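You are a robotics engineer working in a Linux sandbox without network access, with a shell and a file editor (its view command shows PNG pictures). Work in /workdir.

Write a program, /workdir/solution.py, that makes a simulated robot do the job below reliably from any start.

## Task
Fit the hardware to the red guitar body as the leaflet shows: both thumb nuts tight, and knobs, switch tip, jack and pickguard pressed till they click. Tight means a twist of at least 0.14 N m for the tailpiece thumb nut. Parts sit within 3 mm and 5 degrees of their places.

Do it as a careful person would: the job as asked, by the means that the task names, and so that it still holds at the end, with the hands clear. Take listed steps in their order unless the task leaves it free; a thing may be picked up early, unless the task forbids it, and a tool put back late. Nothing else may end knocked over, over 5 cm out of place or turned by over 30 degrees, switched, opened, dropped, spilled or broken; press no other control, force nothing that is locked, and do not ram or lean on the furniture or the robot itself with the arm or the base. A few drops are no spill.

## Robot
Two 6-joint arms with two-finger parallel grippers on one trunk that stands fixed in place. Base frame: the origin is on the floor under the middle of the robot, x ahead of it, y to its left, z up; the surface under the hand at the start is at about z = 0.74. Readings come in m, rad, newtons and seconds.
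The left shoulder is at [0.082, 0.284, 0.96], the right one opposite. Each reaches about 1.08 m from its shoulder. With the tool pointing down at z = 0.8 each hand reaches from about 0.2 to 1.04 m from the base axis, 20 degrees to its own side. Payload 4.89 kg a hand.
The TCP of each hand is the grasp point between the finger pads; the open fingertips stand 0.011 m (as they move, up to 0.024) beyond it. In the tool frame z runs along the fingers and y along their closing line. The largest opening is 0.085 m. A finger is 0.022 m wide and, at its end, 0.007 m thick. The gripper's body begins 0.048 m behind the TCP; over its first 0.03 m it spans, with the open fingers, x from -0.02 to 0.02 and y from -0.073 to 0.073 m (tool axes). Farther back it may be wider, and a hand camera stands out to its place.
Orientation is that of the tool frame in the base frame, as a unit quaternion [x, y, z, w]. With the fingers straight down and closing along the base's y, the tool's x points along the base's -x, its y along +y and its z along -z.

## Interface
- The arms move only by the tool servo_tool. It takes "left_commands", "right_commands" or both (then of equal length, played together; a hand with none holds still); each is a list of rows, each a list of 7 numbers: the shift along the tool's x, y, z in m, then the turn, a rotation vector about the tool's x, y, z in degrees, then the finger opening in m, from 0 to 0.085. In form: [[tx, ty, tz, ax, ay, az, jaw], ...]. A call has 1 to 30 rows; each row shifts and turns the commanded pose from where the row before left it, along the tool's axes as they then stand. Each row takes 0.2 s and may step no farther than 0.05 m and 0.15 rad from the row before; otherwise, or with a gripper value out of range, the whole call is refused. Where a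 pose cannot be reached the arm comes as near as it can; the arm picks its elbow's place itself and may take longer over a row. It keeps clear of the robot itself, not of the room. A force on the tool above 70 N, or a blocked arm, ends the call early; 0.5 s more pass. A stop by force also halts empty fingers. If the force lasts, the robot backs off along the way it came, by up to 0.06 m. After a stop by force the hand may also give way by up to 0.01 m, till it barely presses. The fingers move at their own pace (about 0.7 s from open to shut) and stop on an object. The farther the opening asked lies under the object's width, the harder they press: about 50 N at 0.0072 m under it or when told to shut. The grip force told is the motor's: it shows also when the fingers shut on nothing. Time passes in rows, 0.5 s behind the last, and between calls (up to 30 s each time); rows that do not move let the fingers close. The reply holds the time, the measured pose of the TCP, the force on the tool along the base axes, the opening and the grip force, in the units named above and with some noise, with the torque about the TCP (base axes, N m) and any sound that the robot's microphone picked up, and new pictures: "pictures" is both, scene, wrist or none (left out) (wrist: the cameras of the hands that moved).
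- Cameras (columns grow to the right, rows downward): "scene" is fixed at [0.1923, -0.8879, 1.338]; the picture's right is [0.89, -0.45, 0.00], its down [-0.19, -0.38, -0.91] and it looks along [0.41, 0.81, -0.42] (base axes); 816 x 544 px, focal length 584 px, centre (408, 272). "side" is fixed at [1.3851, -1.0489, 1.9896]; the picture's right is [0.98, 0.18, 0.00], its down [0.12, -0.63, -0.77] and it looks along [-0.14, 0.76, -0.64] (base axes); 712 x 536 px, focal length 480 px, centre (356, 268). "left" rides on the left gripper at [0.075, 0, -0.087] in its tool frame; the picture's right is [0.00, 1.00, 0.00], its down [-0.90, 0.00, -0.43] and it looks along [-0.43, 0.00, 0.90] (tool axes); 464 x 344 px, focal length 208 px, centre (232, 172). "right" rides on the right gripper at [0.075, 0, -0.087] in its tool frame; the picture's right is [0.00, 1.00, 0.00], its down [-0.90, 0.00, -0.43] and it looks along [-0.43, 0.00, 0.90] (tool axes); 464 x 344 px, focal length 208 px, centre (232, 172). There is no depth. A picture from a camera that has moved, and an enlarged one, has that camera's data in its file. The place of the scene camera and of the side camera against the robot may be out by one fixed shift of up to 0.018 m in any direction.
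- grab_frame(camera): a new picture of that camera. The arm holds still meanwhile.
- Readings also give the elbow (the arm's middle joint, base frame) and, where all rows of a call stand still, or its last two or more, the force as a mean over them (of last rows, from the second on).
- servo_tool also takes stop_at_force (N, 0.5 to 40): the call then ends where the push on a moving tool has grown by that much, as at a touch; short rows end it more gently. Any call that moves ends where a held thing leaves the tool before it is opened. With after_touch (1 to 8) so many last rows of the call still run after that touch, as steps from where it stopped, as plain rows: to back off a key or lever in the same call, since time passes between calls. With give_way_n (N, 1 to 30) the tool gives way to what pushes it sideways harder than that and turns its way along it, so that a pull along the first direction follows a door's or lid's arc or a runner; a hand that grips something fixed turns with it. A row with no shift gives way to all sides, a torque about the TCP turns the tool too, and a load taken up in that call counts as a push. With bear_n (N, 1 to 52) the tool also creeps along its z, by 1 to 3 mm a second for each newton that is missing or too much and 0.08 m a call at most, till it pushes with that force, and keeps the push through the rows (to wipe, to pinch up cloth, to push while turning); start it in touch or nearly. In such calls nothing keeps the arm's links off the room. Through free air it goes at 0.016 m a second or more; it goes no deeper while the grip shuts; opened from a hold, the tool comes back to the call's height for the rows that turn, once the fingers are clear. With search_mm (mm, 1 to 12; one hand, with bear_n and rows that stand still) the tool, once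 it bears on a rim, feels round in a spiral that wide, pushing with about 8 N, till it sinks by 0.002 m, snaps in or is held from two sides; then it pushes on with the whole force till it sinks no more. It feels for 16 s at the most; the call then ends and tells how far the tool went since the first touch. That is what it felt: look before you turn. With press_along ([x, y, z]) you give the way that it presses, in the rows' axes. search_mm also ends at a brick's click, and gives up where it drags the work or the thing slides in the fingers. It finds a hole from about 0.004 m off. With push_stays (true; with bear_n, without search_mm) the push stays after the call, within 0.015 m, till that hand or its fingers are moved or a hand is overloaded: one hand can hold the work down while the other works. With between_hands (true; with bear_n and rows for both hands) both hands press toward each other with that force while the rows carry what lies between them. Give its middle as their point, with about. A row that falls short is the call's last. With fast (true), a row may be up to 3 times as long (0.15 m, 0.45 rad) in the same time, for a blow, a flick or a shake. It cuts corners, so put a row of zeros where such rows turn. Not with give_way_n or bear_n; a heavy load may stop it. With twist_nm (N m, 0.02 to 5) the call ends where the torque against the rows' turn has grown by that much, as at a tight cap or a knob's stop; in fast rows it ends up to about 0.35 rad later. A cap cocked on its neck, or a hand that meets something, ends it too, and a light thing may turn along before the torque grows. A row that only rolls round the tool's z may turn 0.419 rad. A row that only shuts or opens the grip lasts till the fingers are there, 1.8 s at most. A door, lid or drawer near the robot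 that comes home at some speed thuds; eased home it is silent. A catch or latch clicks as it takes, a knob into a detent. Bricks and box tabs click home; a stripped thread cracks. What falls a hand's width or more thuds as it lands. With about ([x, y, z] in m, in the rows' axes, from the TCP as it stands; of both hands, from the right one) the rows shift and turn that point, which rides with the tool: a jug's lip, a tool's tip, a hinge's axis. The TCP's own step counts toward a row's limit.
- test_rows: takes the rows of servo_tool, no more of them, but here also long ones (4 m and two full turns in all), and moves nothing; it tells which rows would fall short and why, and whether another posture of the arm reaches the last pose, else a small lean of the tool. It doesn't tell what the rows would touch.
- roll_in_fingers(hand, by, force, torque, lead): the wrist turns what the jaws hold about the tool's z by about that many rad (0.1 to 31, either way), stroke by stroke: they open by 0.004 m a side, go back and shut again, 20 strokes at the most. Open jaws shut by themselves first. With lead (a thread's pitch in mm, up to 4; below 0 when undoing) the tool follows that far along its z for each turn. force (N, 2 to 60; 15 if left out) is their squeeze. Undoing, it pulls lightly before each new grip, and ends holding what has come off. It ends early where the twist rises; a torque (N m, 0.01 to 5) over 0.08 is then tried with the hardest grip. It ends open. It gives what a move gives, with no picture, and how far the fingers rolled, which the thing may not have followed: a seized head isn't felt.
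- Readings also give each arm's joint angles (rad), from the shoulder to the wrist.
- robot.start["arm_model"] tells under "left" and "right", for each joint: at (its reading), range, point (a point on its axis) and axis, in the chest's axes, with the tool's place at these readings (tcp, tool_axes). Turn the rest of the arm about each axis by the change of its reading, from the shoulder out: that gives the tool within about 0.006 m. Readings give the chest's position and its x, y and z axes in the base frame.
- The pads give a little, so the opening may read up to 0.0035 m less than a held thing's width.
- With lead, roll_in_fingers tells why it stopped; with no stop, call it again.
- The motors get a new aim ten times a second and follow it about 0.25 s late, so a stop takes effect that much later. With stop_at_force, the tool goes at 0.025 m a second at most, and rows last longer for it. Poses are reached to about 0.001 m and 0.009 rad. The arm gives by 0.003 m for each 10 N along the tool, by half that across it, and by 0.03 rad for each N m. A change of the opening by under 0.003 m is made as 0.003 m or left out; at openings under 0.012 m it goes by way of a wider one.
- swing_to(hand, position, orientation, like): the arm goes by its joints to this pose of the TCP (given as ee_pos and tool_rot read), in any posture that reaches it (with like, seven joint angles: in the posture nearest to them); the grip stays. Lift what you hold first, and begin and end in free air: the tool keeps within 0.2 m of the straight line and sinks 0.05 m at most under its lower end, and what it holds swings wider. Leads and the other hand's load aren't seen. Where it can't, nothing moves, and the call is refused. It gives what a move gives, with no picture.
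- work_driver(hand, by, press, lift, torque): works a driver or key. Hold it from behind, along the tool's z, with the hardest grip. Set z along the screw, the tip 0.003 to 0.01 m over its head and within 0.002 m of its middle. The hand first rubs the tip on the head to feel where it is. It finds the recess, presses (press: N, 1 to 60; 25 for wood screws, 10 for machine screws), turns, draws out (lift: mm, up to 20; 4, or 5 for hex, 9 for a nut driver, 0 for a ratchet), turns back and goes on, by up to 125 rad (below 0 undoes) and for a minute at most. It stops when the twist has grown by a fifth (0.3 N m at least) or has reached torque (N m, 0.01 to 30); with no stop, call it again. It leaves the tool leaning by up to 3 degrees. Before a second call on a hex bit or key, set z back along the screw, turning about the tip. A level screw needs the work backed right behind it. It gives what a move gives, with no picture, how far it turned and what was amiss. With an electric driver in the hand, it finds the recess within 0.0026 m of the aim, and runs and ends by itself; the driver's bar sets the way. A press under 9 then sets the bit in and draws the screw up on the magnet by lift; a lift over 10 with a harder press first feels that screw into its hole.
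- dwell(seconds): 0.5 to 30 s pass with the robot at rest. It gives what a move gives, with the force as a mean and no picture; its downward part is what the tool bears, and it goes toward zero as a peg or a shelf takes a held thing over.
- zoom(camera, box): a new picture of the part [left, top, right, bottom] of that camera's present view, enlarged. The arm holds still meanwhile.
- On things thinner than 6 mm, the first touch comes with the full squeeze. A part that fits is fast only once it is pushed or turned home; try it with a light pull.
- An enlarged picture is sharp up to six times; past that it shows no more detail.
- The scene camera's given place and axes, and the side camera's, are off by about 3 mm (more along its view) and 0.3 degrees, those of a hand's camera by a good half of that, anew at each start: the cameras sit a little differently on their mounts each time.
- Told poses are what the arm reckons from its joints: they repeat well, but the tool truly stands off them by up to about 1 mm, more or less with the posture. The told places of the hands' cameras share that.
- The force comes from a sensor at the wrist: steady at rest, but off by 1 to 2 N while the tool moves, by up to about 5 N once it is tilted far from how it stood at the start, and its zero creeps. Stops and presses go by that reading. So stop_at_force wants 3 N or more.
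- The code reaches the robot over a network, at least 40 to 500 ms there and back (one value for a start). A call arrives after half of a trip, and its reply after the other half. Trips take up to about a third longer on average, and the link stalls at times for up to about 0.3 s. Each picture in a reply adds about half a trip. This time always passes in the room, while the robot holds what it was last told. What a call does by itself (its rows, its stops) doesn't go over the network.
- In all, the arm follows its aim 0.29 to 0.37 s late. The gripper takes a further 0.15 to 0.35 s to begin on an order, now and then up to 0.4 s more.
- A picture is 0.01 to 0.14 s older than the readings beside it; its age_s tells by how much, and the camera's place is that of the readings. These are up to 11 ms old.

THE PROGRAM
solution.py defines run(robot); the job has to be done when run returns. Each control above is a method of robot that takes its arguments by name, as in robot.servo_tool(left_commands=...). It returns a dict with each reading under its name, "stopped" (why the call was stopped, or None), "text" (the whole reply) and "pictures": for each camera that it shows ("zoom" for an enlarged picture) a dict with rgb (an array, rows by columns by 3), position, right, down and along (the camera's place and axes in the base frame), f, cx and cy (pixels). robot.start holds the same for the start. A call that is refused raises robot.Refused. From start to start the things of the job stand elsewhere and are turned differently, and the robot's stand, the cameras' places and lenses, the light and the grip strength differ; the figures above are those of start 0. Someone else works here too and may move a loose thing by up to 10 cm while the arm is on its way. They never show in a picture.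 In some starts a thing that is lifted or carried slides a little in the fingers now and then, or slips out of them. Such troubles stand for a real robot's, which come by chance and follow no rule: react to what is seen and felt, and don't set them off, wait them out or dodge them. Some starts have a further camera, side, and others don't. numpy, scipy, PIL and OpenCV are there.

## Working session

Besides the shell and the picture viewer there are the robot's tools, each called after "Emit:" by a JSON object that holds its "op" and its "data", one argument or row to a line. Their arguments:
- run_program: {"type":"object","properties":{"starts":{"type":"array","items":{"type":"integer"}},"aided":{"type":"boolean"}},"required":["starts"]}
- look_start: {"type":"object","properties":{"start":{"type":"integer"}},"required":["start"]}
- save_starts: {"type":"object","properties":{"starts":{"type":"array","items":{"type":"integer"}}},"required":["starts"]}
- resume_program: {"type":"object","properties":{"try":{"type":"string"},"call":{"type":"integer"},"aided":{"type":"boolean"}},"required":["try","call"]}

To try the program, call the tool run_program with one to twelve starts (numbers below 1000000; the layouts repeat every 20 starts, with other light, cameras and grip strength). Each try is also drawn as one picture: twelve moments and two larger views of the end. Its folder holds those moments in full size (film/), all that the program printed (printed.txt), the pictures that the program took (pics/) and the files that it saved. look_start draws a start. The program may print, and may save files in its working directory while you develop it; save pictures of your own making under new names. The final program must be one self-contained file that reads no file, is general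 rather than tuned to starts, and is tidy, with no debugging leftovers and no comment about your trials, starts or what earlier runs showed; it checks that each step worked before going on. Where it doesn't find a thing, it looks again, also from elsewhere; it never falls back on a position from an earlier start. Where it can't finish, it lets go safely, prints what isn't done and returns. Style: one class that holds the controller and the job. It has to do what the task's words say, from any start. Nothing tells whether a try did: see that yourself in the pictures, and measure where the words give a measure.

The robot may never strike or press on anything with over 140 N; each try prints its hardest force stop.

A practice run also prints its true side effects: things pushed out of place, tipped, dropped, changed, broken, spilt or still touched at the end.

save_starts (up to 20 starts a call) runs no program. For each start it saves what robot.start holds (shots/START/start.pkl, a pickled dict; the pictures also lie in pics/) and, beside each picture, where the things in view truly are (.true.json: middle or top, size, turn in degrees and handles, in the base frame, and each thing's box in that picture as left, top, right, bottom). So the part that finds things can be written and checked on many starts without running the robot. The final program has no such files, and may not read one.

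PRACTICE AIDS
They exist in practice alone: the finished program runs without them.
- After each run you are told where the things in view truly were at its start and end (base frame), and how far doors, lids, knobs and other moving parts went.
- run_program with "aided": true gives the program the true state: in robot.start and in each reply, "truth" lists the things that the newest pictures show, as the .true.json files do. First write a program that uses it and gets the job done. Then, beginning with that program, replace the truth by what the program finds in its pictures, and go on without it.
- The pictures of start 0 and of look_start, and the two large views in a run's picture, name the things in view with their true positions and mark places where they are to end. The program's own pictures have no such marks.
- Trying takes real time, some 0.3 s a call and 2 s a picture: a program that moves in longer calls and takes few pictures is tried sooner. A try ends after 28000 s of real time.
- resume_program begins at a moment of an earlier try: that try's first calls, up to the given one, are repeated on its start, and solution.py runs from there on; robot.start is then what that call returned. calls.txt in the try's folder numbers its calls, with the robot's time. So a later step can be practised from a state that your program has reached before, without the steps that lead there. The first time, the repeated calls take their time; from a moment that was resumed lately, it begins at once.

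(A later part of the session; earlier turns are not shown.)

```bash
cd /workdir; cat src/c_parts.py
```

```text
# ---------------------------------------------------------------- the guitar and its hardware
# The body's axes: x toward the neck, y away from the control cavity, z = 0 on its face.

BOARD_LEVEL, TABLE_LEVEL = -38 * MM, -47 * MM
BOARD_OUTLINE = oblong(800, 320, at=(11, -20))
RESTS = np.array([326, -119])
FIXTURES = [(oblong(30, 29, at=(291, -45)), 13), *[(oblong(9, 25, at=RESTS + (x, 0)), 17) for x in (-16, 16)]]
BODY_OUTLINE = np.array([
    (-169, 0), (-165, -68), (-152, -102), (-130, -124), (-96, -130), (-48, -126), (0, -116), (48, -106),
    (136, -110), (156, -102), (161, -86), (143, -64), (146, -45), (172, -34), (174, -4), (172, 30),
    (186, 58), (189, 78), (160, 95), (132, 102), (88, 97), (48, 87), (24, 89), (-12, 102), (-52, 120),
    (-84, 125), (-112, 122), (-136, 110), (-156, 84), (-167, 52)], float)
GUARD_OUTLINE = np.array([
    (-59.5, 17.4), (-58.9, 10.8), (-55.1, 3.6), (-50.2, -2.1), (-43.8, -6.8), (-35.2, -11.2), (-25.9, -14.7),
    (-15.3, -18.0), (-5.2, -20.3), (8.1, -22.5), (25.5, -24.0), (39.1, -23.8), (47.1, -22.9), (55.2, -21.0),
    (60.3, -17.7), (61.5, -13.8), (60.2, -7.2), (56.0, 4.4), (55.9, 14.8), (54.5, 19.2), (49.4, 22.3),
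    (40.7, 23.8), (29.0, 24.4), (-2.5, 24.1), (-31.4, 24.6), (-45.1, 24.2), (-56.1, 22.0)])
STRINGS = (np.arange(6) - 2.5) * 10.22
SHAFTS, LEVER = (-45, -12, 21), 50


def body_drawing():
    pieces = [pocket(oblong(34.7, 84.6, 6.15, (x, 0))) for x in (-3.9, 86.2)]
    pieces += [pocket(oblong(114.5, 21.5, at=(-69.1, -89))), pocket(oblong(44, 51.9, at=(136.4, 0)), 3),
               mark(circle(16, (-142, -20)), 0), mark(circle(4.7, (44.2, -71.1)), 0),
               mark(circle(4.7, (104.3, -71.1)), 0)]
    for sign in (1, -1):
        post, stud = (-44, 37.05 * sign), (-88, 41.1 * sign)
        pieces += [mark(circle(16.4, post), 5.1), rod(3.7, 5.1, 14.7, post, sharp=()),
                   mark(circle(14.3, stud), 3.2), rod(5.9, 3.2, 21.3, stud, sharp=())]
    return pieces


def board_drawing():
    level = BOARD_LEVEL / MM
    return [mark(BOARD_OUTLINE, level)] + [block(outline, level, level + height) for outline, height in FIXTURES]


def stand_drawing(height):
    """The leaflet on its stand, about the middle of its lower edge, up to a height on the page."""
    page = block(oblong(420, height, at=(0, height / 2)), -0.5, 0, sharp=(1,))
    if height < 297:
        page.edges = [tuple(column[1:] for column in page.edges[1])]
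    return [placed(page, turn("x", 63), (0, 0, 3))]


def part_drawings():
    """Each kind of part upright about its middle, with its length along x."""
    case = oblong(84.6, 34.6, 6.8)
    pickup = [solid((-12.25, oblong(82, 32, 5.5)), (-10.9, case), (11.65, case), (12.25, oblong(83.4, 33.4, 6.2)),
                    sharp=(1, 3))] + [mark(circle(4.8, (x, 0)), 13.1) for x in STRINGS]
    bar = oblong(87, 13, 4)
    bridge = [solid((-6.5, bar), (1.4, bar), (2.4, oblong(85, 11, 3)), sharp=(0,))]
    bridge += [solid((2.4, oblong(9.05, 5.8, at=(x, 0))), (6.2, oblong(9.05, 0.3, at=(x, 0))), sharp=(0,))
               for x in STRINGS]
    bar = oblong(99.7, 17.5, 7.7)
    tailpiece = [solid((-5.8, bar), (3.8, bar), (5.7, oblong(96.5, 14.3, 6.1)), sharp=(0,))]
    guard = [block(GUARD_OUTLINE, 5.5, 8, sharp=(1,))]
    for sign in (1, -1):
        bridge += [mark(circle(4.15, (37.07 * sign, 0)), z, facing) for z, facing in ((2.4, 1), (-6.5, -1))]
        tailpiece += [mark(circle(6.45, (41.1 * sign, 0)), z, facing) for z, facing in ((5.7, 1), (-5.6, -1))]
        tailpiece += [placed(mark(circle(2.4, (x, 0), 8), 8.75), turn("x", 90 * sign)) for x in STRINGS]
        peg = (30 * sign, 0)
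        guard += [mark(circle(5.85, peg), 8.4), rod(9, -1, 5.5, peg, sharp=(0,)), rod(4.8, -8.5, -1, peg, sharp=())]
    nut = [lathed((-5.5, 19.7), (-4.75, 21.2), (4.75, 21.2), (5.5, 19.7)),
           mark(circle(6.55), 5.5), mark(circle(6.55), -5.5, -1)]
    jack = [rod(15.75, -13.5, 4.35, sharp=(0,)), lathed((4.35, 32), (6.5, 32), (7.5, 19), sharp=(0,)),
            rod(17.1, 7.5, 13.45, sides=6), mark(circle(6.15), 13.45)]
    plate = [block(oblong(113.6, 20.4), -15.3, -1.5, sharp=(0,)), block(oblong(131.8, 29.4, 12.9), -1.5, 0, sharp=(1,)),
             rod(9.85, 0, 6.35, (LEVER, 0), sharp=(1,)), rod(3.1, 6.35, 14.7, (LEVER, 0), sharp=(1,))]
    plate += [rod(5.7, 2, 14, (x, 0), sharp=(1,)) for x in SHAFTS]
    knob = [lathed((-8, 21.15), (-3.3, 22.3), (6.6, 20.15), (8, 17.15)), mark(circle(6.2), -8, -1)]
    tip = [lathed((-7.85, 10.45), (-5.65, 11.8), (4.9, 11.8), (7.85, 6.15)), mark(circle(3.55), -7.85, -1)]
    plug = [rod(14.3, -14, 13), rod(12.5, -19, -14), rod(6.3, -49, -19, sharp=()), rod(7, 13, 22, sharp=())]
    return {"black pickup": pickup, "cream pickup": pickup, "bridge": bridge, "tailpiece": tailpiece,
            "thumb nut": nut, "jack": jack, "control plate": plate, "knob": knob, "switch tip": tip,
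            "pickguard": guard, "patch plug": plug}


def pinch(rotation, middle, width, span, length=0.0, step=0.0, cost=0.0):
    """Where the pads may close on a part: along the y of these axes, about middle.

    They meet it between the heights in span, over length along x; the second
    pad's place lies higher than the first's by step.
    """
    patch = lattice((-length / 2, 0, span[0]), (length / 2, 0, span[1]), 2.0)
    return SimpleNamespace(pose=frame(np.array(middle) * MM, rotation), width=width * MM, cost=cost,
                           patches=[(patch + sign * step / 2 * UP) * MM for sign in (1, -1)],
                           offsets=(0,) if length else (0, 3, -3, 6, -6))


def bar_pinches(width, span, places, thickness=None):
    """Across a bar's sides and, for one that lies on its side, across its top and bottom."""
    pinches = [pinch(np.eye(3), (x, 0, 0), width, span, 24, cost=abs(x) / 25) for x in places]
    if thickness:
        low, high = thickness
        pinches += [pinch(turn("x", 90), (x, 0, (low + high) / 2), high - low, (2 - width / 2, width / 2 - 2), 24,
                          cost=2 + abs(x) / 25) for x in places]
    return pinches


def round_pinches(width, span, cost=0.0):
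    return [pinch(turn("z", around), (0, 0, 0), width, span, cost=cost) for around in range(0, 180, 15)]


def guard_pinches():
    """Across the pickguard's long edges, also askew, since one of them mostly rests on the table."""
    pinches = []
    for x, skew in itertools.product((-28, -20, -10, 0, 12, 25), range(-40, 41, 5)):
        curved = np.interp(min(x + 11, 30), *GUARD_OUTLINE[1:12].T)
        width, lean = 24.3 - curved, np.radians(skew)
        pinches.append(pinch(turn("x", skew), (x, (24.3 + curved) / 2, 6.75),
                             width * np.cos(lean) + 2.5 * abs(np.sin(lean)), (-1, 1), 16,
                             width * np.sin(lean), abs(x - 10) / 25 + abs(skew) / 6))
    return pinches


def grip_table(pinches, skin):
    """All tool poses, in the part's axes, in which the pads get a fair bite on it."""
    rows = []
    for spot in pinches:
        tip, boxes = fingertip_reach(spot.width), hand_boxes(spot.width + 1.6 * MM)[:7]
        for lean, side in itertools.product(range(0, 360, 15), (0, 180)):
            axes = turn("y", lean) @ turn("z", side)
            patches = [patch @ axes for patch in spot.patches]
            nearest = max(patch[:, 2].min() for patch in patches)
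            shifts = np.array([(x * MM, 0, nearest + depth * MM - tip) for x in spot.offsets
                               for depth in (2, 2.7, 3.5, 4.5, 5.5, 7, 9, 12)])
            inside = [patch - shifts[:, None] for patch in patches]
            bites = np.min([np.minimum(np.minimum(tip - p[..., 2], 0.012 - np.abs(p[..., 0])),
                                       p[..., 2] - tip + 0.036).max(axis=1) for p in inside], axis=0)
            points = place(inverse(spot.pose), skin) @ axes
            points = points[(np.abs(points[:, 1]) > spot.width / 2 + 0.8 * MM) | (points[:, 2] < nearest - 0.03)]
            local = (points[::3] - shifts[:, None])[:, :, None]
            struck = ((local > boxes[:, 0]) & (local < boxes[:, 1])).all(axis=3).any(axis=(1, 2))
            for shift, bite in zip(shifts[~struck], bites[~struck]):
                if bite > 1.5 * MM:
                    rows.append((spot.pose @ frame(axes @ shift, axes), spot.width,
                                 spot.cost + 12 * MM / min(bite, 9 * MM) + abs(shift[0]) / 0.02))
    return SimpleNamespace(**dict(zip(("pose", "width", "cost"), map(np.array, zip(*rows)))))


def bar_attitudes(rolls, pitches, step, period):
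    return np.array([turn("z", yaw) @ turn("y", pitch) @ turn("x", roll)
                     for roll, pitch, yaw in itertools.product(rolls, pitches, np.arange(0, period, step))])


def round_attitudes(count, spins=(0,)):
    return np.array([aligning(UP, axis) @ turn("z", around)
                     for axis in [UP, -UP, *sphere_points(count)] for around in spins])


def unlike(kind, one, other):
    """Whether two attitudes of a part differ clearly, its symmetries aside."""
    if kind.round:
        return all(angle(one @ same[:, 2], other[:, 2]) > 20 for same in kind.turns)
    return all(np.trace((one @ same).T @ other) < 1 + 2 * np.cos(np.radians(20)) for same in kind.turns)


def shape_of(name, drawing, spacing=1.0, **traits):
    """All that is needed to look for a thing in pictures."""
    model = edge_model(drawing, spacing)
    corners = np.vstack([shape.corners for shape in model.solids.values()])
    radius = np.linalg.norm(corners, axis=1).max()
    shown = visible_edges(model, np.array([0.2, 0.2, 1]) * (0.25 + 3 * radius))
    traits = {"turns": [np.eye(3)], "round": False, "corners": corners, **traits}
    return SimpleNamespace(name=name, drawing=drawing, model=model, radius=radius, outlines={},
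                           edge_length=model.length[shown].sum(), **traits)


def catalogue():
    """The kinds of loose thing.

    colour bounds hue, saturation and value; turns are a part's symmetries; rolls
    are the ways a long part mostly lies; entry is the way from the first touch
    to the seat; steady is the lean (degrees) from which it falls back upright.
    """
    half = [np.eye(3), turn("z", 180)]
    white, places = ((0, 0, 0.62), (360, 0.25, 1)), (0, 10, -10, 20, -20)
    pickup = dict(pinches=bar_pinches(34.3, (-10, 11.5), (0, 12, -12, 22, -22), (-12.25, 13)), turns=half,
                  rolls=(0, 90, 180), entry=14.5)
    hexagon = [pinch(turn("z", around), (0, 0, 0), 14.8, (8, 13.4), 6) for around in (0, 60, 120)]
    kinds = {
        "black pickup": dict(colour=((0, 0, 0), (360, 1, 0.54)), **pickup),
        "cream pickup": dict(colour=((15, 0.06, 0.55), (90, 0.5, 1)), **pickup),
        "bridge": dict(pinches=bar_pinches(13, (-6, 1.5), places, (-6.5, 6.3)), turns=half, rolls=(0, 90, 180),
                       entry=9.6, colour=((0, 0, 0), (360, 0.8, 1))),
        "tailpiece": dict(pinches=bar_pinches(17.6, (-5, 3.7), places, (-5.5, 5.5)), turns=half, rolls=(0, 90),
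                          entry=18, upright_bias=0.14),
        "thumb nut": dict(pinches=round_pinches(21, (-4.7, 4.7)), turns=[np.eye(3), turn("x", 180)], round=True,
                          entry=7, upright_bias=0),
        "jack": dict(pinches=hexagon + round_pinches(32, (4.4, 6.4), 2) + round_pinches(15.7, (-13, 0), 2),
                     round=True, entry=18, clicks=True, steady=10),
        "control plate": dict(pinches=bar_pinches(29.2, (-1.5, 0), (0, 15, -15, 30, -30), (-15.3, 15)),
                              rolls=(0, 25, -25, 72, -72, 135, -135), entry=14, steady=20),
        "knob": dict(pinches=round_pinches(22, (-7, 4)), round=True, entry=12, clicks=True,
                     colour=((24, 0.42, 0.45), (56, 1, 1))),
        "switch tip": dict(pinches=round_pinches(11.8, (-5.6, 4.9)), round=True, entry=9, clicks=True, steady=10,
                           colour=white),
        "pickguard": dict(pinches=guard_pinches(), rolls=(0, 16, -16, 32, -32, 50, -50, 180), entry=7.5, clicks=True,
                          colour=white),
        "patch plug": dict(pinches=[], round=True, colour=((0, 0.45, 0.2), (360, 1, 1)), upright_bias=0)}
    defaults = dict(clicks=False, steady=30, upright_bias=0.05, colour=((0, 0, 0), (360, 0.55, 1)))
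    for name, drawing in part_drawings().items():
        kind = kinds[name] = shape_of(name, drawing, **{**defaults, **kinds[name]})
        kind.skin = skin_of(kind.model)
        kind.press_points = [(x, 0, kind.corners[:, 2].max()) for x in ((0.03, -0.03) if name == "pickguard" else (0,))]
        kind.grips = grip_table(kind.pinches, kind.skin) if kind.pinches else None
        if name == "patch plug":
            kind.likely = kind.possible = bar_attitudes((90,), (0,), 4, 360)
        elif kind.round:
            kind.likely, kind.possible = round_attitudes(60), round_attitudes(300, (0, 20, 40)[:1 + 2 * (name == "jack")])
        else:
            kind.likely = bar_attitudes(kind.rolls, (0,), 4, 360 // len(kind.turns))
            kind.possible = bar_attitudes(range(0, 360, 15), (0, 11, -11, 22, -22), 3, 360 // len(kind.turns))
        kind.propped = kind.likely
        if not kind.round:
            leaning = bar_attitudes((0, 16, -16), (0, 11, -11, 20, -20), 4, 360 // len(kind.turns))
            kind.propped = np.vstack([kind.likely, leaning])
        kind.upright = kind.possible[kind.possible[:, 2, 2] > kind.possible[:, 2, 2].max() - 1e-4]
    return kinds


def leaflet():
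    """The steps in their order: the kind of part and its seat, in the body's axes."""
    across, plate = turn("z", 90), np.array([-69.1, -89, 1.5])
    seats = [("black pickup", (-3.9, 0, -2.6), across), ("cream pickup", (86.2, 0, -2.6), across),
             ("bridge", (-44, 0, 11.8), across), ("tailpiece", (-88, 0, 9), across),
             ("thumb nut", (-88, 41.1, 20), None), ("thumb nut", (-88, -41.1, 20), None),
             ("jack", (-142, -20, -4.5), None), ("control plate", plate, None)]
    seats += [("knob", plate + (x, 0, 10), None) for x in SHAFTS]
    seats += [("switch tip", plate + (LEVER, 0, 13.5), None), ("pickguard", (74.25, -71.1, 1), None)]
    return [(name, frame(np.array(position) * MM, rotation)) for name, position, rotation in seats]
```

```bash
cd /workdir; cat src/d_robot.py src/e_fit.py
```

```text
class GuitarJob:
    """Controls both arms and does the job. A step that goes wrong raises RuntimeError and is tried anew."""

    def __init__(self, robot):
        self.robot = robot
        self.state = dict(robot.start)
        self.jaw = dict.fromkeys(HANDS, OPEN)
        self.held = dict.fromkeys(HANDS)
        self.mount = {hand: inverse(self.tool(hand)) @ self.camera_pose(robot.start["pictures"][hand])
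                      for hand in HANDS}
        self.lens = {hand: robot.start["pictures"][hand] for hand in HANDS}
        self.correction = {hand: np.eye(4) for hand in HANDS}
        self.kinds = catalogue()
        self.steps = [SimpleNamespace(kind=self.kinds[name], seat=seat, fitted=None, detours=0)
                      for name, seat in leaflet()]
        self.sightings, self.loose, self.mistaken, self.failed_grips = [], [], [], []
        self.body = self.bench = self.terrain = None
        self.body_skin = skin_of(edge_model(body_drawing()))
        self.slab = convex(lattice((-0.2, -0.14, -0.04), (0.2, 0.14, -0.001), 1.0))
        self.clutter = {}
        self.calibrated = dict.fromkeys(HANDS, False)
        self.body_doubted, self.lost = False, SimpleNamespace(kind=None, point=np.zeros(3))
        self.scans = dict.fromkeys(HANDS, 0)
        self.reachable = {}

    # ------------------------------------------------------------ the arms

    def call(self, control, **arguments):
        try:
            reply = getattr(self.robot, control)(**arguments)
        except self.robot.Refused as refusal:
            raise RuntimeError(f"{control} was refused: {refusal}") from refusal
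        self.state.update(reply)
        return reply

    def tool(self, hand):
        return frame(self.state[hand + "_ee_pos"], Rotation.from_quat(self.state[hand + "_tool_rot"]).as_matrix())

    def opening(self, hand):
        return float(np.clip(self.state[hand + "_opening"], 0, OPEN))

    def shoulder(self, hand):
        return self.forward(hand, self.robot.start["arm_model"][hand]["at"])[1][0]

    def forward(self, hand, joints):
        """The tool's pose at these joint angles, and a point on each joint's axis with its direction."""
        arm = self.robot.start["arm_model"][hand]
        link = frame(self.state["chest position"], np.transpose(self.state["chest axes"]))
        points, axes = [], []
        for point, axis, change in zip(np.array(arm["point"]), np.array(arm["axis"]), np.subtract(joints, arm["at"])):
            points.append(place(link, point))
            axes.append(link[:3, :3] @ axis)
            rotation = spin(axis * change)
            link = link @ frame(point - rotation @ point, rotation)
        return link @ frame(arm["tcp"], np.transpose(arm["tool_axes"])), np.array(points), np.array(axes)

    def solve(self, hand, goal):
        """Joint angles for a tool pose, well inside their ranges and away from singular postures, or None."""
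        arm = self.robot.start["arm_model"][hand]
        low, high = np.transpose(arm["range"])
        joints = np.array(arm["at"])
        pose, points, axes = self.forward(hand, joints)
        if np.linalg.norm(goal[:3, 3] - 0.24 * goal[:3, 2] - points[0]) > 1.03:
            return None
        x = pose[:3, :3].T @ aligning(goal[:3, 2], pose[:3, 2]) @ goal[:3, 0]
        joints[6] += np.arctan2(x[1], x[0]) * np.sign(axes[6] @ pose[:3, 2])
        for _ in range(20):
            pose, points, axes = self.forward(hand, joints)
            error = np.r_[goal[:3, 3] - pose[:3, 3], 0.3 * rotvec(goal[:3, :3] @ pose[:3, :3].T)]
            if np.linalg.norm(error) < 0.3 * MM:
                joints[6] = (joints[6] + np.pi) % (2 * np.pi) - np.pi
                inside = np.all((high == low) | ((joints > low + 0.15) & (joints < high - 0.15)))
                return joints if inside and joints[3] > 0.25 and 0.45 < joints[5] < np.pi - 0.45 else None
            jacobian = np.c_[np.cross(axes, pose[:3, 3] - points), 0.3 * axes].T
            step = jacobian.T @ np.linalg.solve(jacobian @ jacobian.T + 1e-5 * np.eye(6), error)
            joints = joints + step * min(1, 0.5 / np.abs(step).max())
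            joints[3] = max(joints[3], 0.1)
        return None

    def servo(self, hand, poses, rest=0, **options):
        """Runs the tool through poses, one a row, and then rests; stops early where a call is stopped."""
        path = [self.tool(hand)] + list(poses)
        steps = [inverse(a) @ b for a, b in zip(path, path[1:])] + [np.eye(4)] * rest
        rows = [[*step[:3, 3].tolist(), *np.degrees(rotvec(step[:3, :3])).tolist(), float(self.jaw[hand])]
                for step in steps]
        for first in range(0, len(rows), 30):
            reply = self.call("servo_tool", **{hand + "_commands": rows[first:first + 30]}, **options)
            if reply["stopped"]:
                break
        return reply

    @staticmethod
    def line(start, goal, pace):
        """Poses along the straight way to the goal, at most pace apart."""
        shift, turned = goal[:3, 3] - start[:3, 3], rotvec(goal[:3, :3] @ start[:3, :3].T)
        count = int(max(np.linalg.norm(shift) / pace, np.linalg.norm(turned) / 0.13)) + 1
        return [frame(start[:3, 3] + share * shift, spin(share * turned) @ start[:3, :3])
                for share in np.arange(1, count + 1) / count]

    def go(self, hand, poses, rest=1):
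        """Moves through free air and makes sure that the tool got there."""
        reply = self.servo(hand, poses, rest)
        if reply["stopped"]:
            raise RuntimeError(f"the {hand} hand was stopped: {reply['stopped']}")
        if self.missed(hand, poses[-1]) > 6 * MM:
            self.servo(hand, self.line(self.tool(hand), poses[-1], 0.02), 2)
            if self.missed(hand, poses[-1]) > 6 * MM:
                raise RuntimeError(f"the {hand} hand fell short of its goal")

    def missed(self, hand, goal):
        error = inverse(self.tool(hand)) @ goal
        return np.linalg.norm(error[:3, 3]) + 0.05 * np.linalg.norm(rotvec(error[:3, :3]))

    def glide(self, hand, goal, pace=0.02):
        self.go(hand, self.line(self.tool(hand), goal, pace))

    def settle(self, hand, goal):
        """Brings the tool exactly to a nearby goal."""
        for _ in range(4):
            self.go(hand, self.line(self.tool(hand), goal, 0.01), rest=3)
            if self.missed(hand, goal) < 0.25 * MM:
                break

    def feel(self, hand, goal, force, pace=1 * MM):
        """Creeps toward the goal and tells whether a touch ended the move."""
        reply = self.servo(hand, self.line(self.tool(hand), goal, pace), rest=1, stop_at_force=force)
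        return bool(reply["stopped"])

    def set_jaw(self, hand, opening):
        self.jaw[hand] = float(np.clip(opening, 0, OPEN))
        self.servo(hand, [], rest=3)

    def travel(self, hand, goal, margin=12 * MM):
        """Goes to the goal over everything on the way, no higher than need be."""
        start, joints = self.tool(hand), np.array(self.state[hand + "_joint angles"])
        target = self.solve(hand, goal)
        if target is None:
            raise RuntimeError(f"the {hand} hand cannot reach its goal")
        shift = goal[:3, 3] - start[:3, 3]
        count = int(max(np.linalg.norm(shift) / 0.04, np.abs(target - joints).max() / 0.13)) + 1
        while True:
            path = [frame(start[:3, 3] + share * shift, self.forward(hand, joints + share * (target - joints))[0][:3, :3])
                    for share in np.arange(1, count) / count] + [goal]
            if max(np.linalg.norm(rotvec(a[:3, :3].T @ b[:3, :3])) for a, b in zip([start] + path, path)) < 0.145:
                break
            count += 1 + count // 5
        probes = np.array([pose for a, b in zip([start] + path, path) for pose in self.line(a, b, 0.01)])
        lack = margin - self.room_on_way(hand, probes)
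        if lack.max() > 0:
            level = (probes[:, 2, 3] + lack).max()
            first, *across = [shifted(pose, max(level - pose[2, 3], 0) * UP) for pose in [start] + path]
            path = self.line(start, first, 0.025) + across + self.line(across[-1], goal, 0.025)
        self.go(hand, path, rest=2)

    def park(self, hand):
        """Takes the empty hand up and out to its own side."""
        goal = frame((0.42, 0.56 * SIDE[hand], self.bench[2, 3] + 0.25), pointing_down())
        if self.missed(hand, goal) > 0.02:
            self.travel(hand, goal, 0.04)

    def use(self, hand):
        self.park(HANDS[1 - HANDS.index(hand)])

    # ------------------------------------------------------------ the hand cameras

    @staticmethod
    def camera_pose(picture):
        axes = np.c_[picture["right"], picture["down"], picture["along"]]
        return frame(picture["position"], Rotation.from_matrix(axes).as_matrix())

    def camera(self, hand, tool):
        """The hand's camera at a tool pose, without a picture."""
        lens = self.lens[hand]
        return SimpleNamespace(pose=tool @ self.mount[hand] @ self.correction[hand], f=lens["f"],
                               centre=np.array([lens["cx"], lens["cy"]]), size=np.array(lens["rgb"].shape[1::-1]))

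    def zoom(self, hand, box):
        picture = self.call("zoom", camera=hand, box=[int(round(side)) for side in box])["pictures"]["zoom"]
        told = self.camera_pose(picture)
        tool = told @ inverse(self.mount[hand])
        blockers = [moved(tool, convex(lattice(low, high, 1.0))) for low, high in hand_boxes(self.opening(hand))[:7]]
        return SimpleNamespace(rgb=picture["rgb"], pose=told @ self.correction[hand], f=picture["f"],
                               centre=np.array([picture["cx"], picture["cy"]]), tool=tool, hand=hand,
                               blockers=blockers, blurred={}, edges=None)

    def zoom_on(self, hand, points, border=6 * MM):
        """An enlarged picture that takes in these points, with a border round them."""
        camera = self.camera(hand, self.tool(hand))
        pixels = project(camera, points).clip(0, camera.size)
        low, high = pixels.min(axis=0), pixels.max(axis=0)
        extent = high - low + 2 * border * camera.f / np.linalg.norm(np.mean(points, axis=0) - camera.pose[:3, 3])
        half = camera.size / 2 * np.clip((extent / camera.size).max(), 1 / 6, 1)
        middle = ((low + high) / 2).clip(half, camera.size - half)
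        return self.zoom(hand, np.r_[middle - half, middle + half])

    def calibrate(self, hand):
        """Finds how the camera sits on its mount from where it sees the open finger pads."""
        back = inverse(self.mount[hand] @ self.correction[hand])
        pads = edge_model([placed(pad, back[:3, :3], back[:3, 3] / MM) for pad in pad_drawing()])
        camera = self.camera(hand, self.tool(hand))
        views = [self.zoom_on(hand, place(camera.pose, shape.corners), 4 * MM) for shape in pads.solids.values()]
        for view in views:
            view.pose, view.blockers = np.eye(4), []
        prior = (np.eye(4), np.eye(3), (3, 3, 3, 0.12, 0.12, 0.12))
        fits = [self.fit(pads, frame(shift * MM), views, (4, 2.5, 1.6, 1, 0.6, 0.4, 0.25), prior)
                for shift in lattice((-6, -6, -6), (6, 6, 6), 3.0)]
        scores = [self.agreement(pads, pose, views)[0] for pose in fits]
        if max(scores) > 0.62:
            self.correction[hand] = self.correction[hand] @ inverse(fits[int(np.argmax(scores))])
        return max(scores) > 0.62

    # ------------------------------------------------------------ fitting models to pictures

    @staticmethod
    def smoothed(view, step):
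        if step not in view.blurred:
            view.blurred[step] = cv2.GaussianBlur(np.ascontiguousarray(view.rgb), (0, 0), 0.75 * step)
        return view.blurred[step]

    @staticmethod
    def edges_in(view, model, pose):
        """Indices of the model's edge points that lie in the picture and show."""
        back = inverse(pose)
        blockers = [moved(back, shape) for shape in view.blockers]
        index = visible_edges(model, place(back, view.pose[:3, 3]), blockers)
        pixels = project(view, place(pose, model.points[index]))
        return index[((pixels > 3) & (pixels < np.array(view.rgb.shape[1::-1]) - 3)).all(axis=1)]

    def match_edges(self, view, model, pose, index, reach):
        """Looks across each model edge, as far as reach, for the picture's edge.

        Gives the points, their gaps to the edges found (m), the gaps' gradients
        with respect to the points, and how clear each edge is (0 to 1).
        """
        points = place(pose, model.points[index])
        local = place(inverse(view.pose), points)
        pixels = project(view, points)
        along = unit(project(view, points + 1e-4 * model.tangents[index] @ pose[:3, :3].T) - pixels)
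        across = along[:, ::-1] * [1, -1]
        grain = local[:, 2] / view.f
        span = max(reach / np.median(grain), 2.0)
        step = int(2 ** np.clip(np.round(np.log2(span / 7)), 0, 3))
        offsets = np.arange(-np.ceil(span / step) - 2, np.ceil(span / step) + 3) * step
        line = pixels[:, None] + offsets[:, None] * across[:, None]
        image = self.smoothed(view, step)
        profile = sum(sample(image, line + k * step * along[:, None]) for k in (-1.5, 0, 1.5)) / 3
        light = np.linalg.norm(profile[:, 1:-1], axis=2)
        slope = np.linalg.norm(profile[:, 2:] - profile[:, :-2], axis=2) / np.sqrt(0.25 + light / 300)
        left, middle, right = slope[:, :-2], slope[:, 1:-1], slope[:, 2:]
        clear = np.where((middle >= left) & (middle > right), middle ** 2 / (middle ** 2 + 14 ** 2), 0)
        bias = np.exp(-1.5 * (offsets[2:-2] / span) ** 2) * (middle + 1) ** 0.15
        best = np.arange(len(points)), (clear * bias).argmax(axis=1)
        bend = np.minimum(left[best] - 2 * middle[best] + right[best], -1e-6)
        found = offsets[2:-2][best[1]] + step * np.clip(0.5 * (left[best] - right[best]) / bend, -0.5, 0.5)
        gradient = np.c_[across, -(across * local[:, :2]).sum(axis=1) / local[:, 2]] @ view.pose[:3, :3].T
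        return SimpleNamespace(points=points, gap=found * grain, gradient=gradient, clear=clear[best],
                               length=model.length[index], grain=grain)

    @staticmethod
    def normal_equations(match, jacobian, reach):
        """Robust least squares terms; each 4 mm of edge counts as one reading."""
        noise = 0.3 * reach + 0.3 * match.grain
        weight = match.clear * match.length / (4 * MM) / noise ** 2 / (1 + (match.gap / noise) ** 2) ** 1.5
        return jacobian.T @ (jacobian * weight[:, None]), jacobian.T @ (weight * match.gap)

    def fit(self, model, pose, views, reaches=(2.5, 1.6, 1.0, 0.6, 0.4), prior=None):
        """Refines a pose by the pictures' edges.

        prior is (pose, axes, spreads): the expected pose, and its spread in three
        shifts (mm) and three turns (degrees) about those axes.
        """
        expected, axes, spreads = prior or (pose, np.eye(3), (8, 8, 8, 20, 20, 20))
        scaled = np.kron(np.eye(2), axes.T) / (np.array(spreads) * np.repeat([MM, np.pi / 180], 3))[:, None]
        stiffness = scaled.T @ scaled
        for reach in reaches:
            shown = [self.edges_in(view, model, pose) for view in views]
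            for _ in range(3):
                error = np.r_[expected[:3, 3] - pose[:3, 3], rotvec(expected[:3, :3] @ pose[:3, :3].T)]
                lhs, rhs = stiffness.copy(), stiffness @ error
                for view, index in zip(views, shown):
                    if len(index):
                        match = self.match_edges(view, model, pose, index, reach * MM)
                        jacobian = np.c_[match.gradient, np.cross(match.points - pose[:3, 3], match.gradient)]
                        a, b = self.normal_equations(match, jacobian, reach * MM)
                        lhs, rhs = lhs + a, rhs + b
                change = 1.3 * np.linalg.solve(lhs, rhs)
                pose = frame(pose[:3, 3] + change[:3], spin(change[3:]) @ pose[:3, :3])
        return pose

    def agreement(self, model, pose, views):
        """The share of the model's visible edges that the pictures confirm, and their length per view."""
        confirmed = total = 0.0
        for view in views:
            index = self.edges_in(view, model, pose)
            if len(index):
                match = self.match_edges(view, model, pose, index, 0.5 * MM)
                near = np.exp(-0.5 * (match.gap / (0.2 * MM + 0.55 * match.grain)) ** 2)
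                confirmed += (match.length * match.clear * near).sum()
                total += match.length.sum()
        return confirmed / max(total, 1e-9), total / len(views)
```

```bash
cd /workdir; cat src/f_find.py
```

```text
    # ------------------------------------------------------------ searching pictures

    def edge_pixels(self, view):
        """The picture's edges: their pixels, their directions and how clear they are."""
        image = self.smoothed(view, 1).astype(np.float32)
        dx, dy = (cv2.Sobel(image, cv2.CV_32F, *order) / 4 for order in ((1, 0), (0, 1)))
        xx, xy, yy = (dx * dx).sum(axis=2), (dx * dy).sum(axis=2), (dy * dy).sum(axis=2)
        slope = np.sqrt((xx + yy) / (0.25 + np.linalg.norm(image, axis=2) / 300))
        heading = np.arctan2(2 * xy, xx - yy) / 2
        across = np.dstack([np.cos(heading), np.sin(heading)])
        pixels = np.indices(slope.shape)[::-1].transpose(1, 2, 0) + 0.5
        ridge = (slope > 8) & (slope >= sample(slope, pixels + across)) & (slope > sample(slope, pixels - across))
        return pixels[ridge], across[ridge][:, ::-1] * [1, -1], slope[ridge] ** 2 / (slope[ridge] ** 2 + 14 ** 2)

    def chart(self, views, middle, half, grain):
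        """Lays the edges of pictures taken from one place out on the level square round middle.

        The chart has a layer of edge evidence for each of eight directions.
        """
        size, corner = int(2 * half / grain), middle[:2] - half
        layers, seen = np.zeros((8, size, size), np.uint8), np.zeros((size, size), np.uint8)
        for view in views:
            border = np.array([(0, 0), (1, 0), (1, 1), (0, 1)]) * view.rgb.shape[1::-1]
            outline = ((on_level(view, border, middle[2])[:, :2] - corner) / grain).clip(-9999, 9999)
            cv2.fillPoly(seen, [outline[:, ::-1].astype(np.int32)], 1)
            pixels, along, clear = view.edges = view.edges or self.edge_pixels(view)
            points = on_level(view, pixels, middle[2])[:, :2]
            cells = np.floor((points - corner) / grain).astype(int)
            layer = direction_layer(on_level(view, pixels + along, middle[2])[:, :2] - points)
            inside = ((cells >= 0) & (cells < size)).all(axis=1)
            np.maximum.at(layers, (layer[inside], *cells[inside].T), (255 * clear[inside]).astype(np.uint8))
        for layer in layers:
            layer[:] = np.max([share * cv2.dilate(layer, np.ones((width, width), np.uint8))
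                               for share, width in ((1, 1), (0.85, 3), (0.45, 5))], axis=0)
        layers = np.maximum(layers, ndimage.maximum_filter1d(layers, 3, axis=0, mode="wrap") // 4 * 3)
        busy = 0.4 * layers.mean(axis=0)
        for layer in layers:
            layer[:] = np.rint(LEVELS * np.where(seen, (layer - busy) / 222, 0.2).clip(0, 1))
        return SimpleNamespace(eye=views[0].pose[:3, 3], level=middle[2], corner=corner, grain=grain, layers=layers)

    def colour_map(self, views, ground):
        """The colours that pictures show at a grid of points, and which of the points they show."""
        rgb, seen = np.zeros(ground.shape, np.float32), np.zeros(ground.shape[:2], bool)
        for view in views:
            pixels = project(view, ground)
            inside = ((pixels > 0) & (pixels < view.rgb.shape[1::-1])).all(axis=2)
            rgb[inside] = sample(self.smoothed(view, 1), pixels)[inside]
            seen |= inside
        return rgb, seen

    def erase_known(self, view):
        """Drops the picture's edges that belong to things already found, so that they mislead no more."""
        known = np.zeros(view.rgb.shape[:2], np.uint8)

        def outline(points):
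            return project(view, points).clip(-9999, 9999).astype(np.int32)

        for points in [self.clutter["stand"][::7]] + [place(part.pose, part.kind.corners) for part in self.loose]:
            cv2.fillConvexPoly(known, cv2.convexHull(outline(points)), 1)
        cv2.polylines(known, [outline(place(self.bench, at_height(BOARD_OUTLINE, BOARD_LEVEL / MM) * MM))], True, 1)
        known = cv2.dilate(known | cord_coloured(view.rgb), np.ones((5, 5), np.uint8))
        edges = view.edges or self.edge_pixels(view)
        view.edges = tuple(column[known[tuple(edges[0].astype(int).T[::-1])] == 0] for column in edges)

    @staticmethod
    def outlines(kind, sights):
        """For each direction of sight, in the part's axes, evenly spread points of the edges that show."""
        nearest = (sights @ SIGHTS.T).argmax(axis=1)
        for k in set(nearest) - set(kind.outlines):
            index = visible_edges(kind.model, (0.25 + 3 * kind.radius) * SIGHTS[k])
            run = np.cumsum(kind.model.length[index])
            kind.outlines[k] = index[np.searchsorted(run, (np.arange(PROBES) + 0.5) / PROBES * run[-1])]
        return np.array([kind.outlines[k] for k in nearest])

    def match_outlines(self, kind, chart, rotations, centres):
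        """Edge evidence for the part in each attitude, at each shift within a window round its centre."""
        index = self.outlines(kind, np.einsum("nij,ni->nj", rotations, unit(chart.eye - centres)))
        rays = kind.model.points[index] @ rotations.transpose(0, 2, 1) + (centres - chart.eye)[:, None]
        tangents = kind.model.tangents[index] @ rotations.transpose(0, 2, 1)
        layer = direction_layer(tangents[..., :2] - rays[..., :2] * tangents[..., 2:] / rays[..., 2:])
        points = chart.eye[:2] + rays[..., :2] * (chart.level - chart.eye[2]) / rays[..., 2:]
        cells = np.floor((points - chart.corner) / chart.grain).astype(int) - WINDOW // 2
        windows = np.lib.stride_tricks.sliding_window_view(chart.layers, (WINDOW, WINDOW), axis=(1, 2))
        cells = cells.clip(0, windows.shape[1] - 1)
        total = np.zeros((len(rotations), WINDOW, WINDOW), np.uint8)
        for k in range(PROBES):
            total += windows[layer[:, k], cells[:, k, 0], cells[:, k, 1]]
        return total

    def best_matches(self, kind, charts, spot, rotations, count=1):
        """The best few (evidence, pose) of a part that rests on the spot's level, in the window round it."""
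        centres = spot - (rotations[:, 2] @ kind.corners.T).min(axis=1)[:, None] * UP
        evidence = np.zeros((len(rotations), WINDOW, WINDOW), np.uint16)
        for chart in charts:
            evidence += self.match_outlines(kind, chart, rotations, centres)
            peaks = evidence.reshape(len(rotations), -1).max(axis=1)
            keep = np.argsort(-peaks)[:max(len(peaks) // 4, 12 * count)]
            evidence, rotations, centres = evidence[keep], rotations[keep], centres[keep]
        matches = []
        for grid, rotation, centre in zip(evidence, rotations, centres):
            if len(matches) < count and all(unlike(kind, rotation, pose[:3, :3]) for _, pose in matches):
                shift = (np.array(np.unravel_index(grid.argmax(), grid.shape)) - WINDOW // 2) * charts[0].grain
                matches.append((grid.max() / (LEVELS * PROBES * len(charts)),
                                frame(centre + np.r_[shift, 0], rotation)))
        return matches

    def floors(self, point, radius):
        """The levels on which a part at this place may rest."""
        heights = self.terrain.ground[self.cells(point + radius * SIGHTS[::5])]
        levels, counts = np.unique(heights.round(3), return_counts=True)
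        return levels[counts > 2]

    @staticmethod
    def shows(view, point):
        pixel = project(view, point)
        return bool(((pixel > 0) & (pixel < view.rgb.shape[1::-1])).all())

    def has_colour(self, kind, pose, views):
        """Whether the part's main body shows in its kind's colour."""
        shape = kind.model.solids[0]
        corners = shape.corners[np.linspace(0, len(shape.corners) - 1, 24).astype(int)]
        points = place(pose, shape.centre + 0.65 * (corners - shape.centre))
        colours = [sample(self.smoothed(view, 1), project(view, point)[None, None])[0, 0]
                   for view in views for point in points if self.shows(view, point)]
        return bool(colours) and bool(coloured(np.median(colours, axis=0)[None, None], *kind.colour)[0, 0])

    def footing(self, kind, pose):
        """How far the part floats over the ground, and how far its middle overhangs the points it rests on."""
        points = place(pose, kind.skin)
        least, most = (points[:, 2] - ground[self.cells(points)] for ground in self.terrain.ground_limits[::-1])
        gap = np.clip(0, np.partition(least, 3)[3], np.partition(most, 3)[3])
        contacts = cv2.convexHull((points[least < gap + 1.5 * MM, :2] / MM).astype(np.float32))
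        return gap, max(-cv2.pointPolygonTest(contacts, tuple(pose[:2, 3] / MM), True), 0) * MM

    def rate(self, kind, pose, views):
        """A sighting: a pose weighed by the edges that it explains and by how likely a part is to lie so."""
        share, length = self.agreement(kind.model, pose, views)
        length *= len(views) / len({view.pose[:3, 3].round(2).tobytes() for view in views})
        gap, overhang = self.footing(kind, pose)
        doubt = min(max(abs(gap) - 2.5 * MM, 0) / 0.03, 0.15) + min(overhang / 0.04, 0.1)
        doubt += kind.upright_bias * min(1 - pose[2, 2], 1.5)
        return SimpleNamespace(kind=kind, pose=pose, share=share, sure=False,
                               rating=(share - 0.3) * min(length / kind.edge_length, 1.2) - doubt)

    def best_stations(self, stations, point):
        """The numbers of the nearest three places from which a picture shows the point."""
        showing = [k for k, views in enumerate(stations) if any(self.shows(view, point) for view in views)]
        return sorted(showing, key=lambda k: np.linalg.norm(stations[k][0].pose[:3, 3] - point))[:3]

    def identify(self, kind, stations, point):
        """The pose that suits the pictures best for a part of this kind near the point, with its rating."""
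        stations = [[view for view in stations[k]
                     if any(self.shows(view, point + kind.radius * sight) for sight in SIGHTS[::10])]
                    for k in self.best_stations(stations, point)]
        charts = [self.chart(views, point, kind.radius + 0.03, 0.8 * MM) for views in stations]
        views, seeds = sum(stations, []), []
        for rotations, count in ((kind.upright, 1), (kind.likely, 2), (kind.possible, 4)):
            matches = [match for level in self.floors(point, kind.radius)
                       for match in self.best_matches(kind, charts, np.r_[point[:2], level], rotations, count)]
            seeds += [pose for _, pose in sorted(matches, key=lambda match: -match[0])[:count]]
        poses = [self.fit(kind.model, seed, views, (2.5, 1.5, 0.9, 0.6), (seed, np.eye(3), (6, 6, 2, 5, 5, 10)))
                 for seed in seeds]
        poses.append(self.fit(kind.model, seeds[0], views, (2.5, 1.5, 0.9, 0.6),
                              (seeds[0], np.eye(3), (6, 6, 1, 0.2, 0.2, 10))))
        rated = [self.rate(kind, pose, views) for pose in poses]
        rated[-1].rating += 0.04
        best = max(rated, key=lambda one: one.rating)
        return best if best.share > 0.42 and best.rating > 0.04 and self.has_colour(kind, best.pose, views) else None

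    def candidates(self, kind, stations, matches, tried):
        """Yields the vacant places not tried yet that look like this kind of part, the likeliest first."""
        mistaken = [point for other, point in self.mistaken if other is kind]
        for evidence, pose in sorted(matches, key=lambda match: -match[0]):
            point = pose[:3, 3]
            views = sum((stations[k] for k in self.best_stations(stations, point)), [])
            if (evidence > 0.33 and all(np.linalg.norm(point - other) > 0.016 for other in tried + mistaken)
                    and self.is_vacant(kind, pose, 10 * MM) and self.has_colour(kind, pose, views)):
                tried.append(point)
                yield point

    def is_vacant(self, kind, pose, tolerance):
        """Whether a part could lie so without cutting deeply into anything on the map."""
        points = place(pose, kind.skin)
        cells = self.cells(points)
        depth = np.maximum(self.terrain.things[cells] - 2 * MM, self.terrain.ground[cells] - tolerance) - points[:, 2]
        return (depth > 0).mean() < 0.2

    def may_lie(self, kind, point):
        """A part is looked for on the body only if one of its kind was lost there."""
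        if self.terrain.ground[self.cells(point)] < self.bench[2, 3] - 0.01:
            return True
        return kind is self.lost.kind and np.linalg.norm((point - self.lost.point)[:2]) < 0.12

    def rough_matches(self, kind, spots):
        """Yields the best match at each spot for each level on which the part may rest there."""
        for spot, charts in spots:
            levels = self.floors(spot, max(kind.radius, 0.02))
            for level in levels[levels < self.bench[2, 3] - 0.01 * (1 if kind is not self.lost.kind else -1)]:
                rotations = kind.propped if level < levels[-1] else kind.likely
                for evidence, pose in self.best_matches(kind, charts, np.r_[spot[:2], level], rotations):
                    if self.may_lie(kind, pose[:3, 3]):
                        yield evidence, pose

    def busy_spots(self, stations, spots):
        """Pairs each of the spots at which edges show with the charts that show it best."""
        charts = [self.chart(views, np.r_[views[0].pose[:2, 3] + (0.15, 0), spots[0, 2]], 0.42, 1.3 * MM)
                  for views in stations]
        paired = [(spot, [charts[k] for k in self.best_stations(stations, spot)]) for spot in spots
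                  if self.terrain.near[self.cells(spot)] < self.bench[2, 3] + 0.03]
        return [(spot, chosen) for spot, chosen in paired if any(self.has_edges(chart, spot) for chart in chosen)]

    def find_parts(self, stations, spots):
        """Looks round the spots for all things that are not accounted for, the plain cases first."""
        tried = {name: [] for name in self.kinds}
        for extra in (1, 3, 8):
            self.assign(CLEAR)
            kinds = [kind for kind in self.kinds.values() if self.missing(kind) and (kind.grips or extra < 8)]
            if extra > 1:
                for view in sum(stations, []):
                    self.erase_known(view)
            busy = self.busy_spots(stations, spots) if kinds else []
            for kind in kinds:
                points = self.candidates(kind, stations, list(self.rough_matches(kind, busy)), tried[kind.name])
                found = [self.identify(kind, stations, point)
                         for point in itertools.islice(points, self.missing(kind) + extra)]
                self.sightings += [one for one in found if one and self.may_lie(kind, one.pose[:3, 3])]
        self.assign()

    @staticmethod
    def weight(sighting):
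        return sighting.sure + sighting.share + sighting.rating + 0.3 * sighting.kind.edge_length

    def assign(self, least=0.0):
        """Picks the best sightings that go together as the loose things on the table."""
        self.loose = []
        self.map_terrain()
        for one in sorted(self.sightings, key=self.weight, reverse=True):
            wanted = self.wanted(one.kind) > sum(part.kind is one.kind for part in self.loose)
            if one.sure or (wanted and one.rating > least and self.is_vacant(one.kind, one.pose, 6 * MM)):
                self.loose.append(one)
                self.map_terrain()

    @staticmethod
    def has_edges(chart, spot):
        row, column = ((spot[:2] - chart.corner) / chart.grain).astype(int)
        return (chart.layers[:, max(row - 28, 0):row + 28, max(column - 28, 0):column + 28] >= LEVELS - 1).sum() > 20

    def wanted(self, kind):
        """How many of this kind may still lie about."""
        count = sum(step.kind is kind and step.fitted is None for step in self.steps) if kind.grips else 8
        return count - sum(held.kind is kind for held in self.held.values() if held)

    def missing(self, kind):
        """How many of this kind have not been seen clearly."""
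        clear = sum(part.kind is kind and (part.sure or part.rating > CLEAR) for part in self.loose)
        return max(self.wanted(kind) - clear, 0)

    def find_cords(self, stations, spots):
        """Points on the patch cords: the strong colours that all stations show on the bare table."""
        ground = level_grid(spots.min(axis=0) - 0.1, spots.max(axis=0) + 0.1, 2 * MM,
                            self.bench[2, 3] + TABLE_LEVEL + 5 * MM)
        colours, seen = zip(*[self.colour_map(views, ground) for views in stations])
        votes = sum(ndimage.binary_dilation(cord_coloured(rgb)) for rgb in colours)
        points = ground[votes >= np.maximum(np.sum(seen, axis=0), 2)]
        return points[self.terrain.far[self.cells(points)] < points[:, 2] + 0.003]

    def find_large(self, kind, views, spots, rotations):
        """The pose of a large thing that stands at one of the spots, and the share of its edges that are seen."""
        middle = (spots.min(axis=0) + spots.max(axis=0)) / 2
        charts = [self.chart([view], middle, np.abs(spots - middle).max() + 0.3, 2.2 * MM) for view in views]
        matches = [match for spot in spots for match in self.best_matches(kind, charts, spot, rotations)]
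        poses = [self.fit(kind.model, pose, views, (8, 5, 3, 2, 1.2), (pose, np.eye(3), (20, 20, 8, 0.2, 0.2, 5)))
                 for _, pose in sorted(matches, key=lambda match: -match[0])[:4]]
        return max(((pose, self.agreement(kind.model, pose, views)[0]) for pose in poses), key=lambda one: one[1])

    def find_body(self, views):
        """Finds the body at the largest red patch of the pictures; tells whether it is there."""
        ground = level_grid((0.3, -0.5), (1.25, 0.5), 4 * MM, TABLE_HEIGHT - TABLE_LEVEL)
        rgb = self.colour_map(views, ground)[0]
        red = coloured(rgb, (0, 0.6, 0.3), (14, 1, 1)) | coloured(rgb, (345, 0.6, 0.3), (360, 1, 1))
        labels, count = ndimage.label(ndimage.binary_opening(red, iterations=3))
        if not count:
            return False
        centre = ground[labels == 1 + np.bincount(labels[labels > 0] - 1).argmax()].mean(axis=0)
        spots = centre + lattice((-0.06, -0.06, 0), (0.06, 0.06, 0), 0.06)
        body = shape_of("body", body_drawing(), 2.0, corners=np.zeros((1, 3)))
        pose, share = self.find_large(body, views, spots, bar_attitudes((0,), (0,), 1.5, 360))
        self.body_share = share
        if share > 0.4:
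            self.body = pose
        return share > 0.4

    def find_stand(self, views):
        """Finds the leaflet's stand behind the board and returns points all over it, or None."""
        spots = place(self.bench, at_height(lattice((-0.13, 0.2), (0.13, 0.32), 0.065), TABLE_LEVEL + 3 * MM))
        rotations = np.array([self.bench[:3, :3] @ turn("z", yaw) for yaw in range(-35, 36)])
        pose, share = self.find_large(shape_of("stand", stand_drawing(110), 4.0), views, spots, rotations)
        self.stand_share, self.stand = share, pose
        if share < 0.35:
            return None
        ground = lattice((-0.213, -0.003), (0.213, 0.195), 2.5 * MM)
        return place(pose, np.c_[ground, np.minimum(0.012 + ground[:, 1] * np.tan(np.radians(63)), 0.27)])

    def find_bench(self, views):
        """Finds the board under the body and the stand behind it; tells whether they are there."""
        self.bench = self.fit(edge_model(board_drawing(), 4.0), self.body, views, (16, 10, 6, 3, 2, 1.2),
                              (self.body, np.eye(3), (20, 20, 0.1, 0.01, 0.01, 5)))
        self.map_ground()
        stand = self.find_stand(views)
        if stand is not None:
            self.clutter["stand"] = stand
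            self.map_terrain()
        return stand is not None
```

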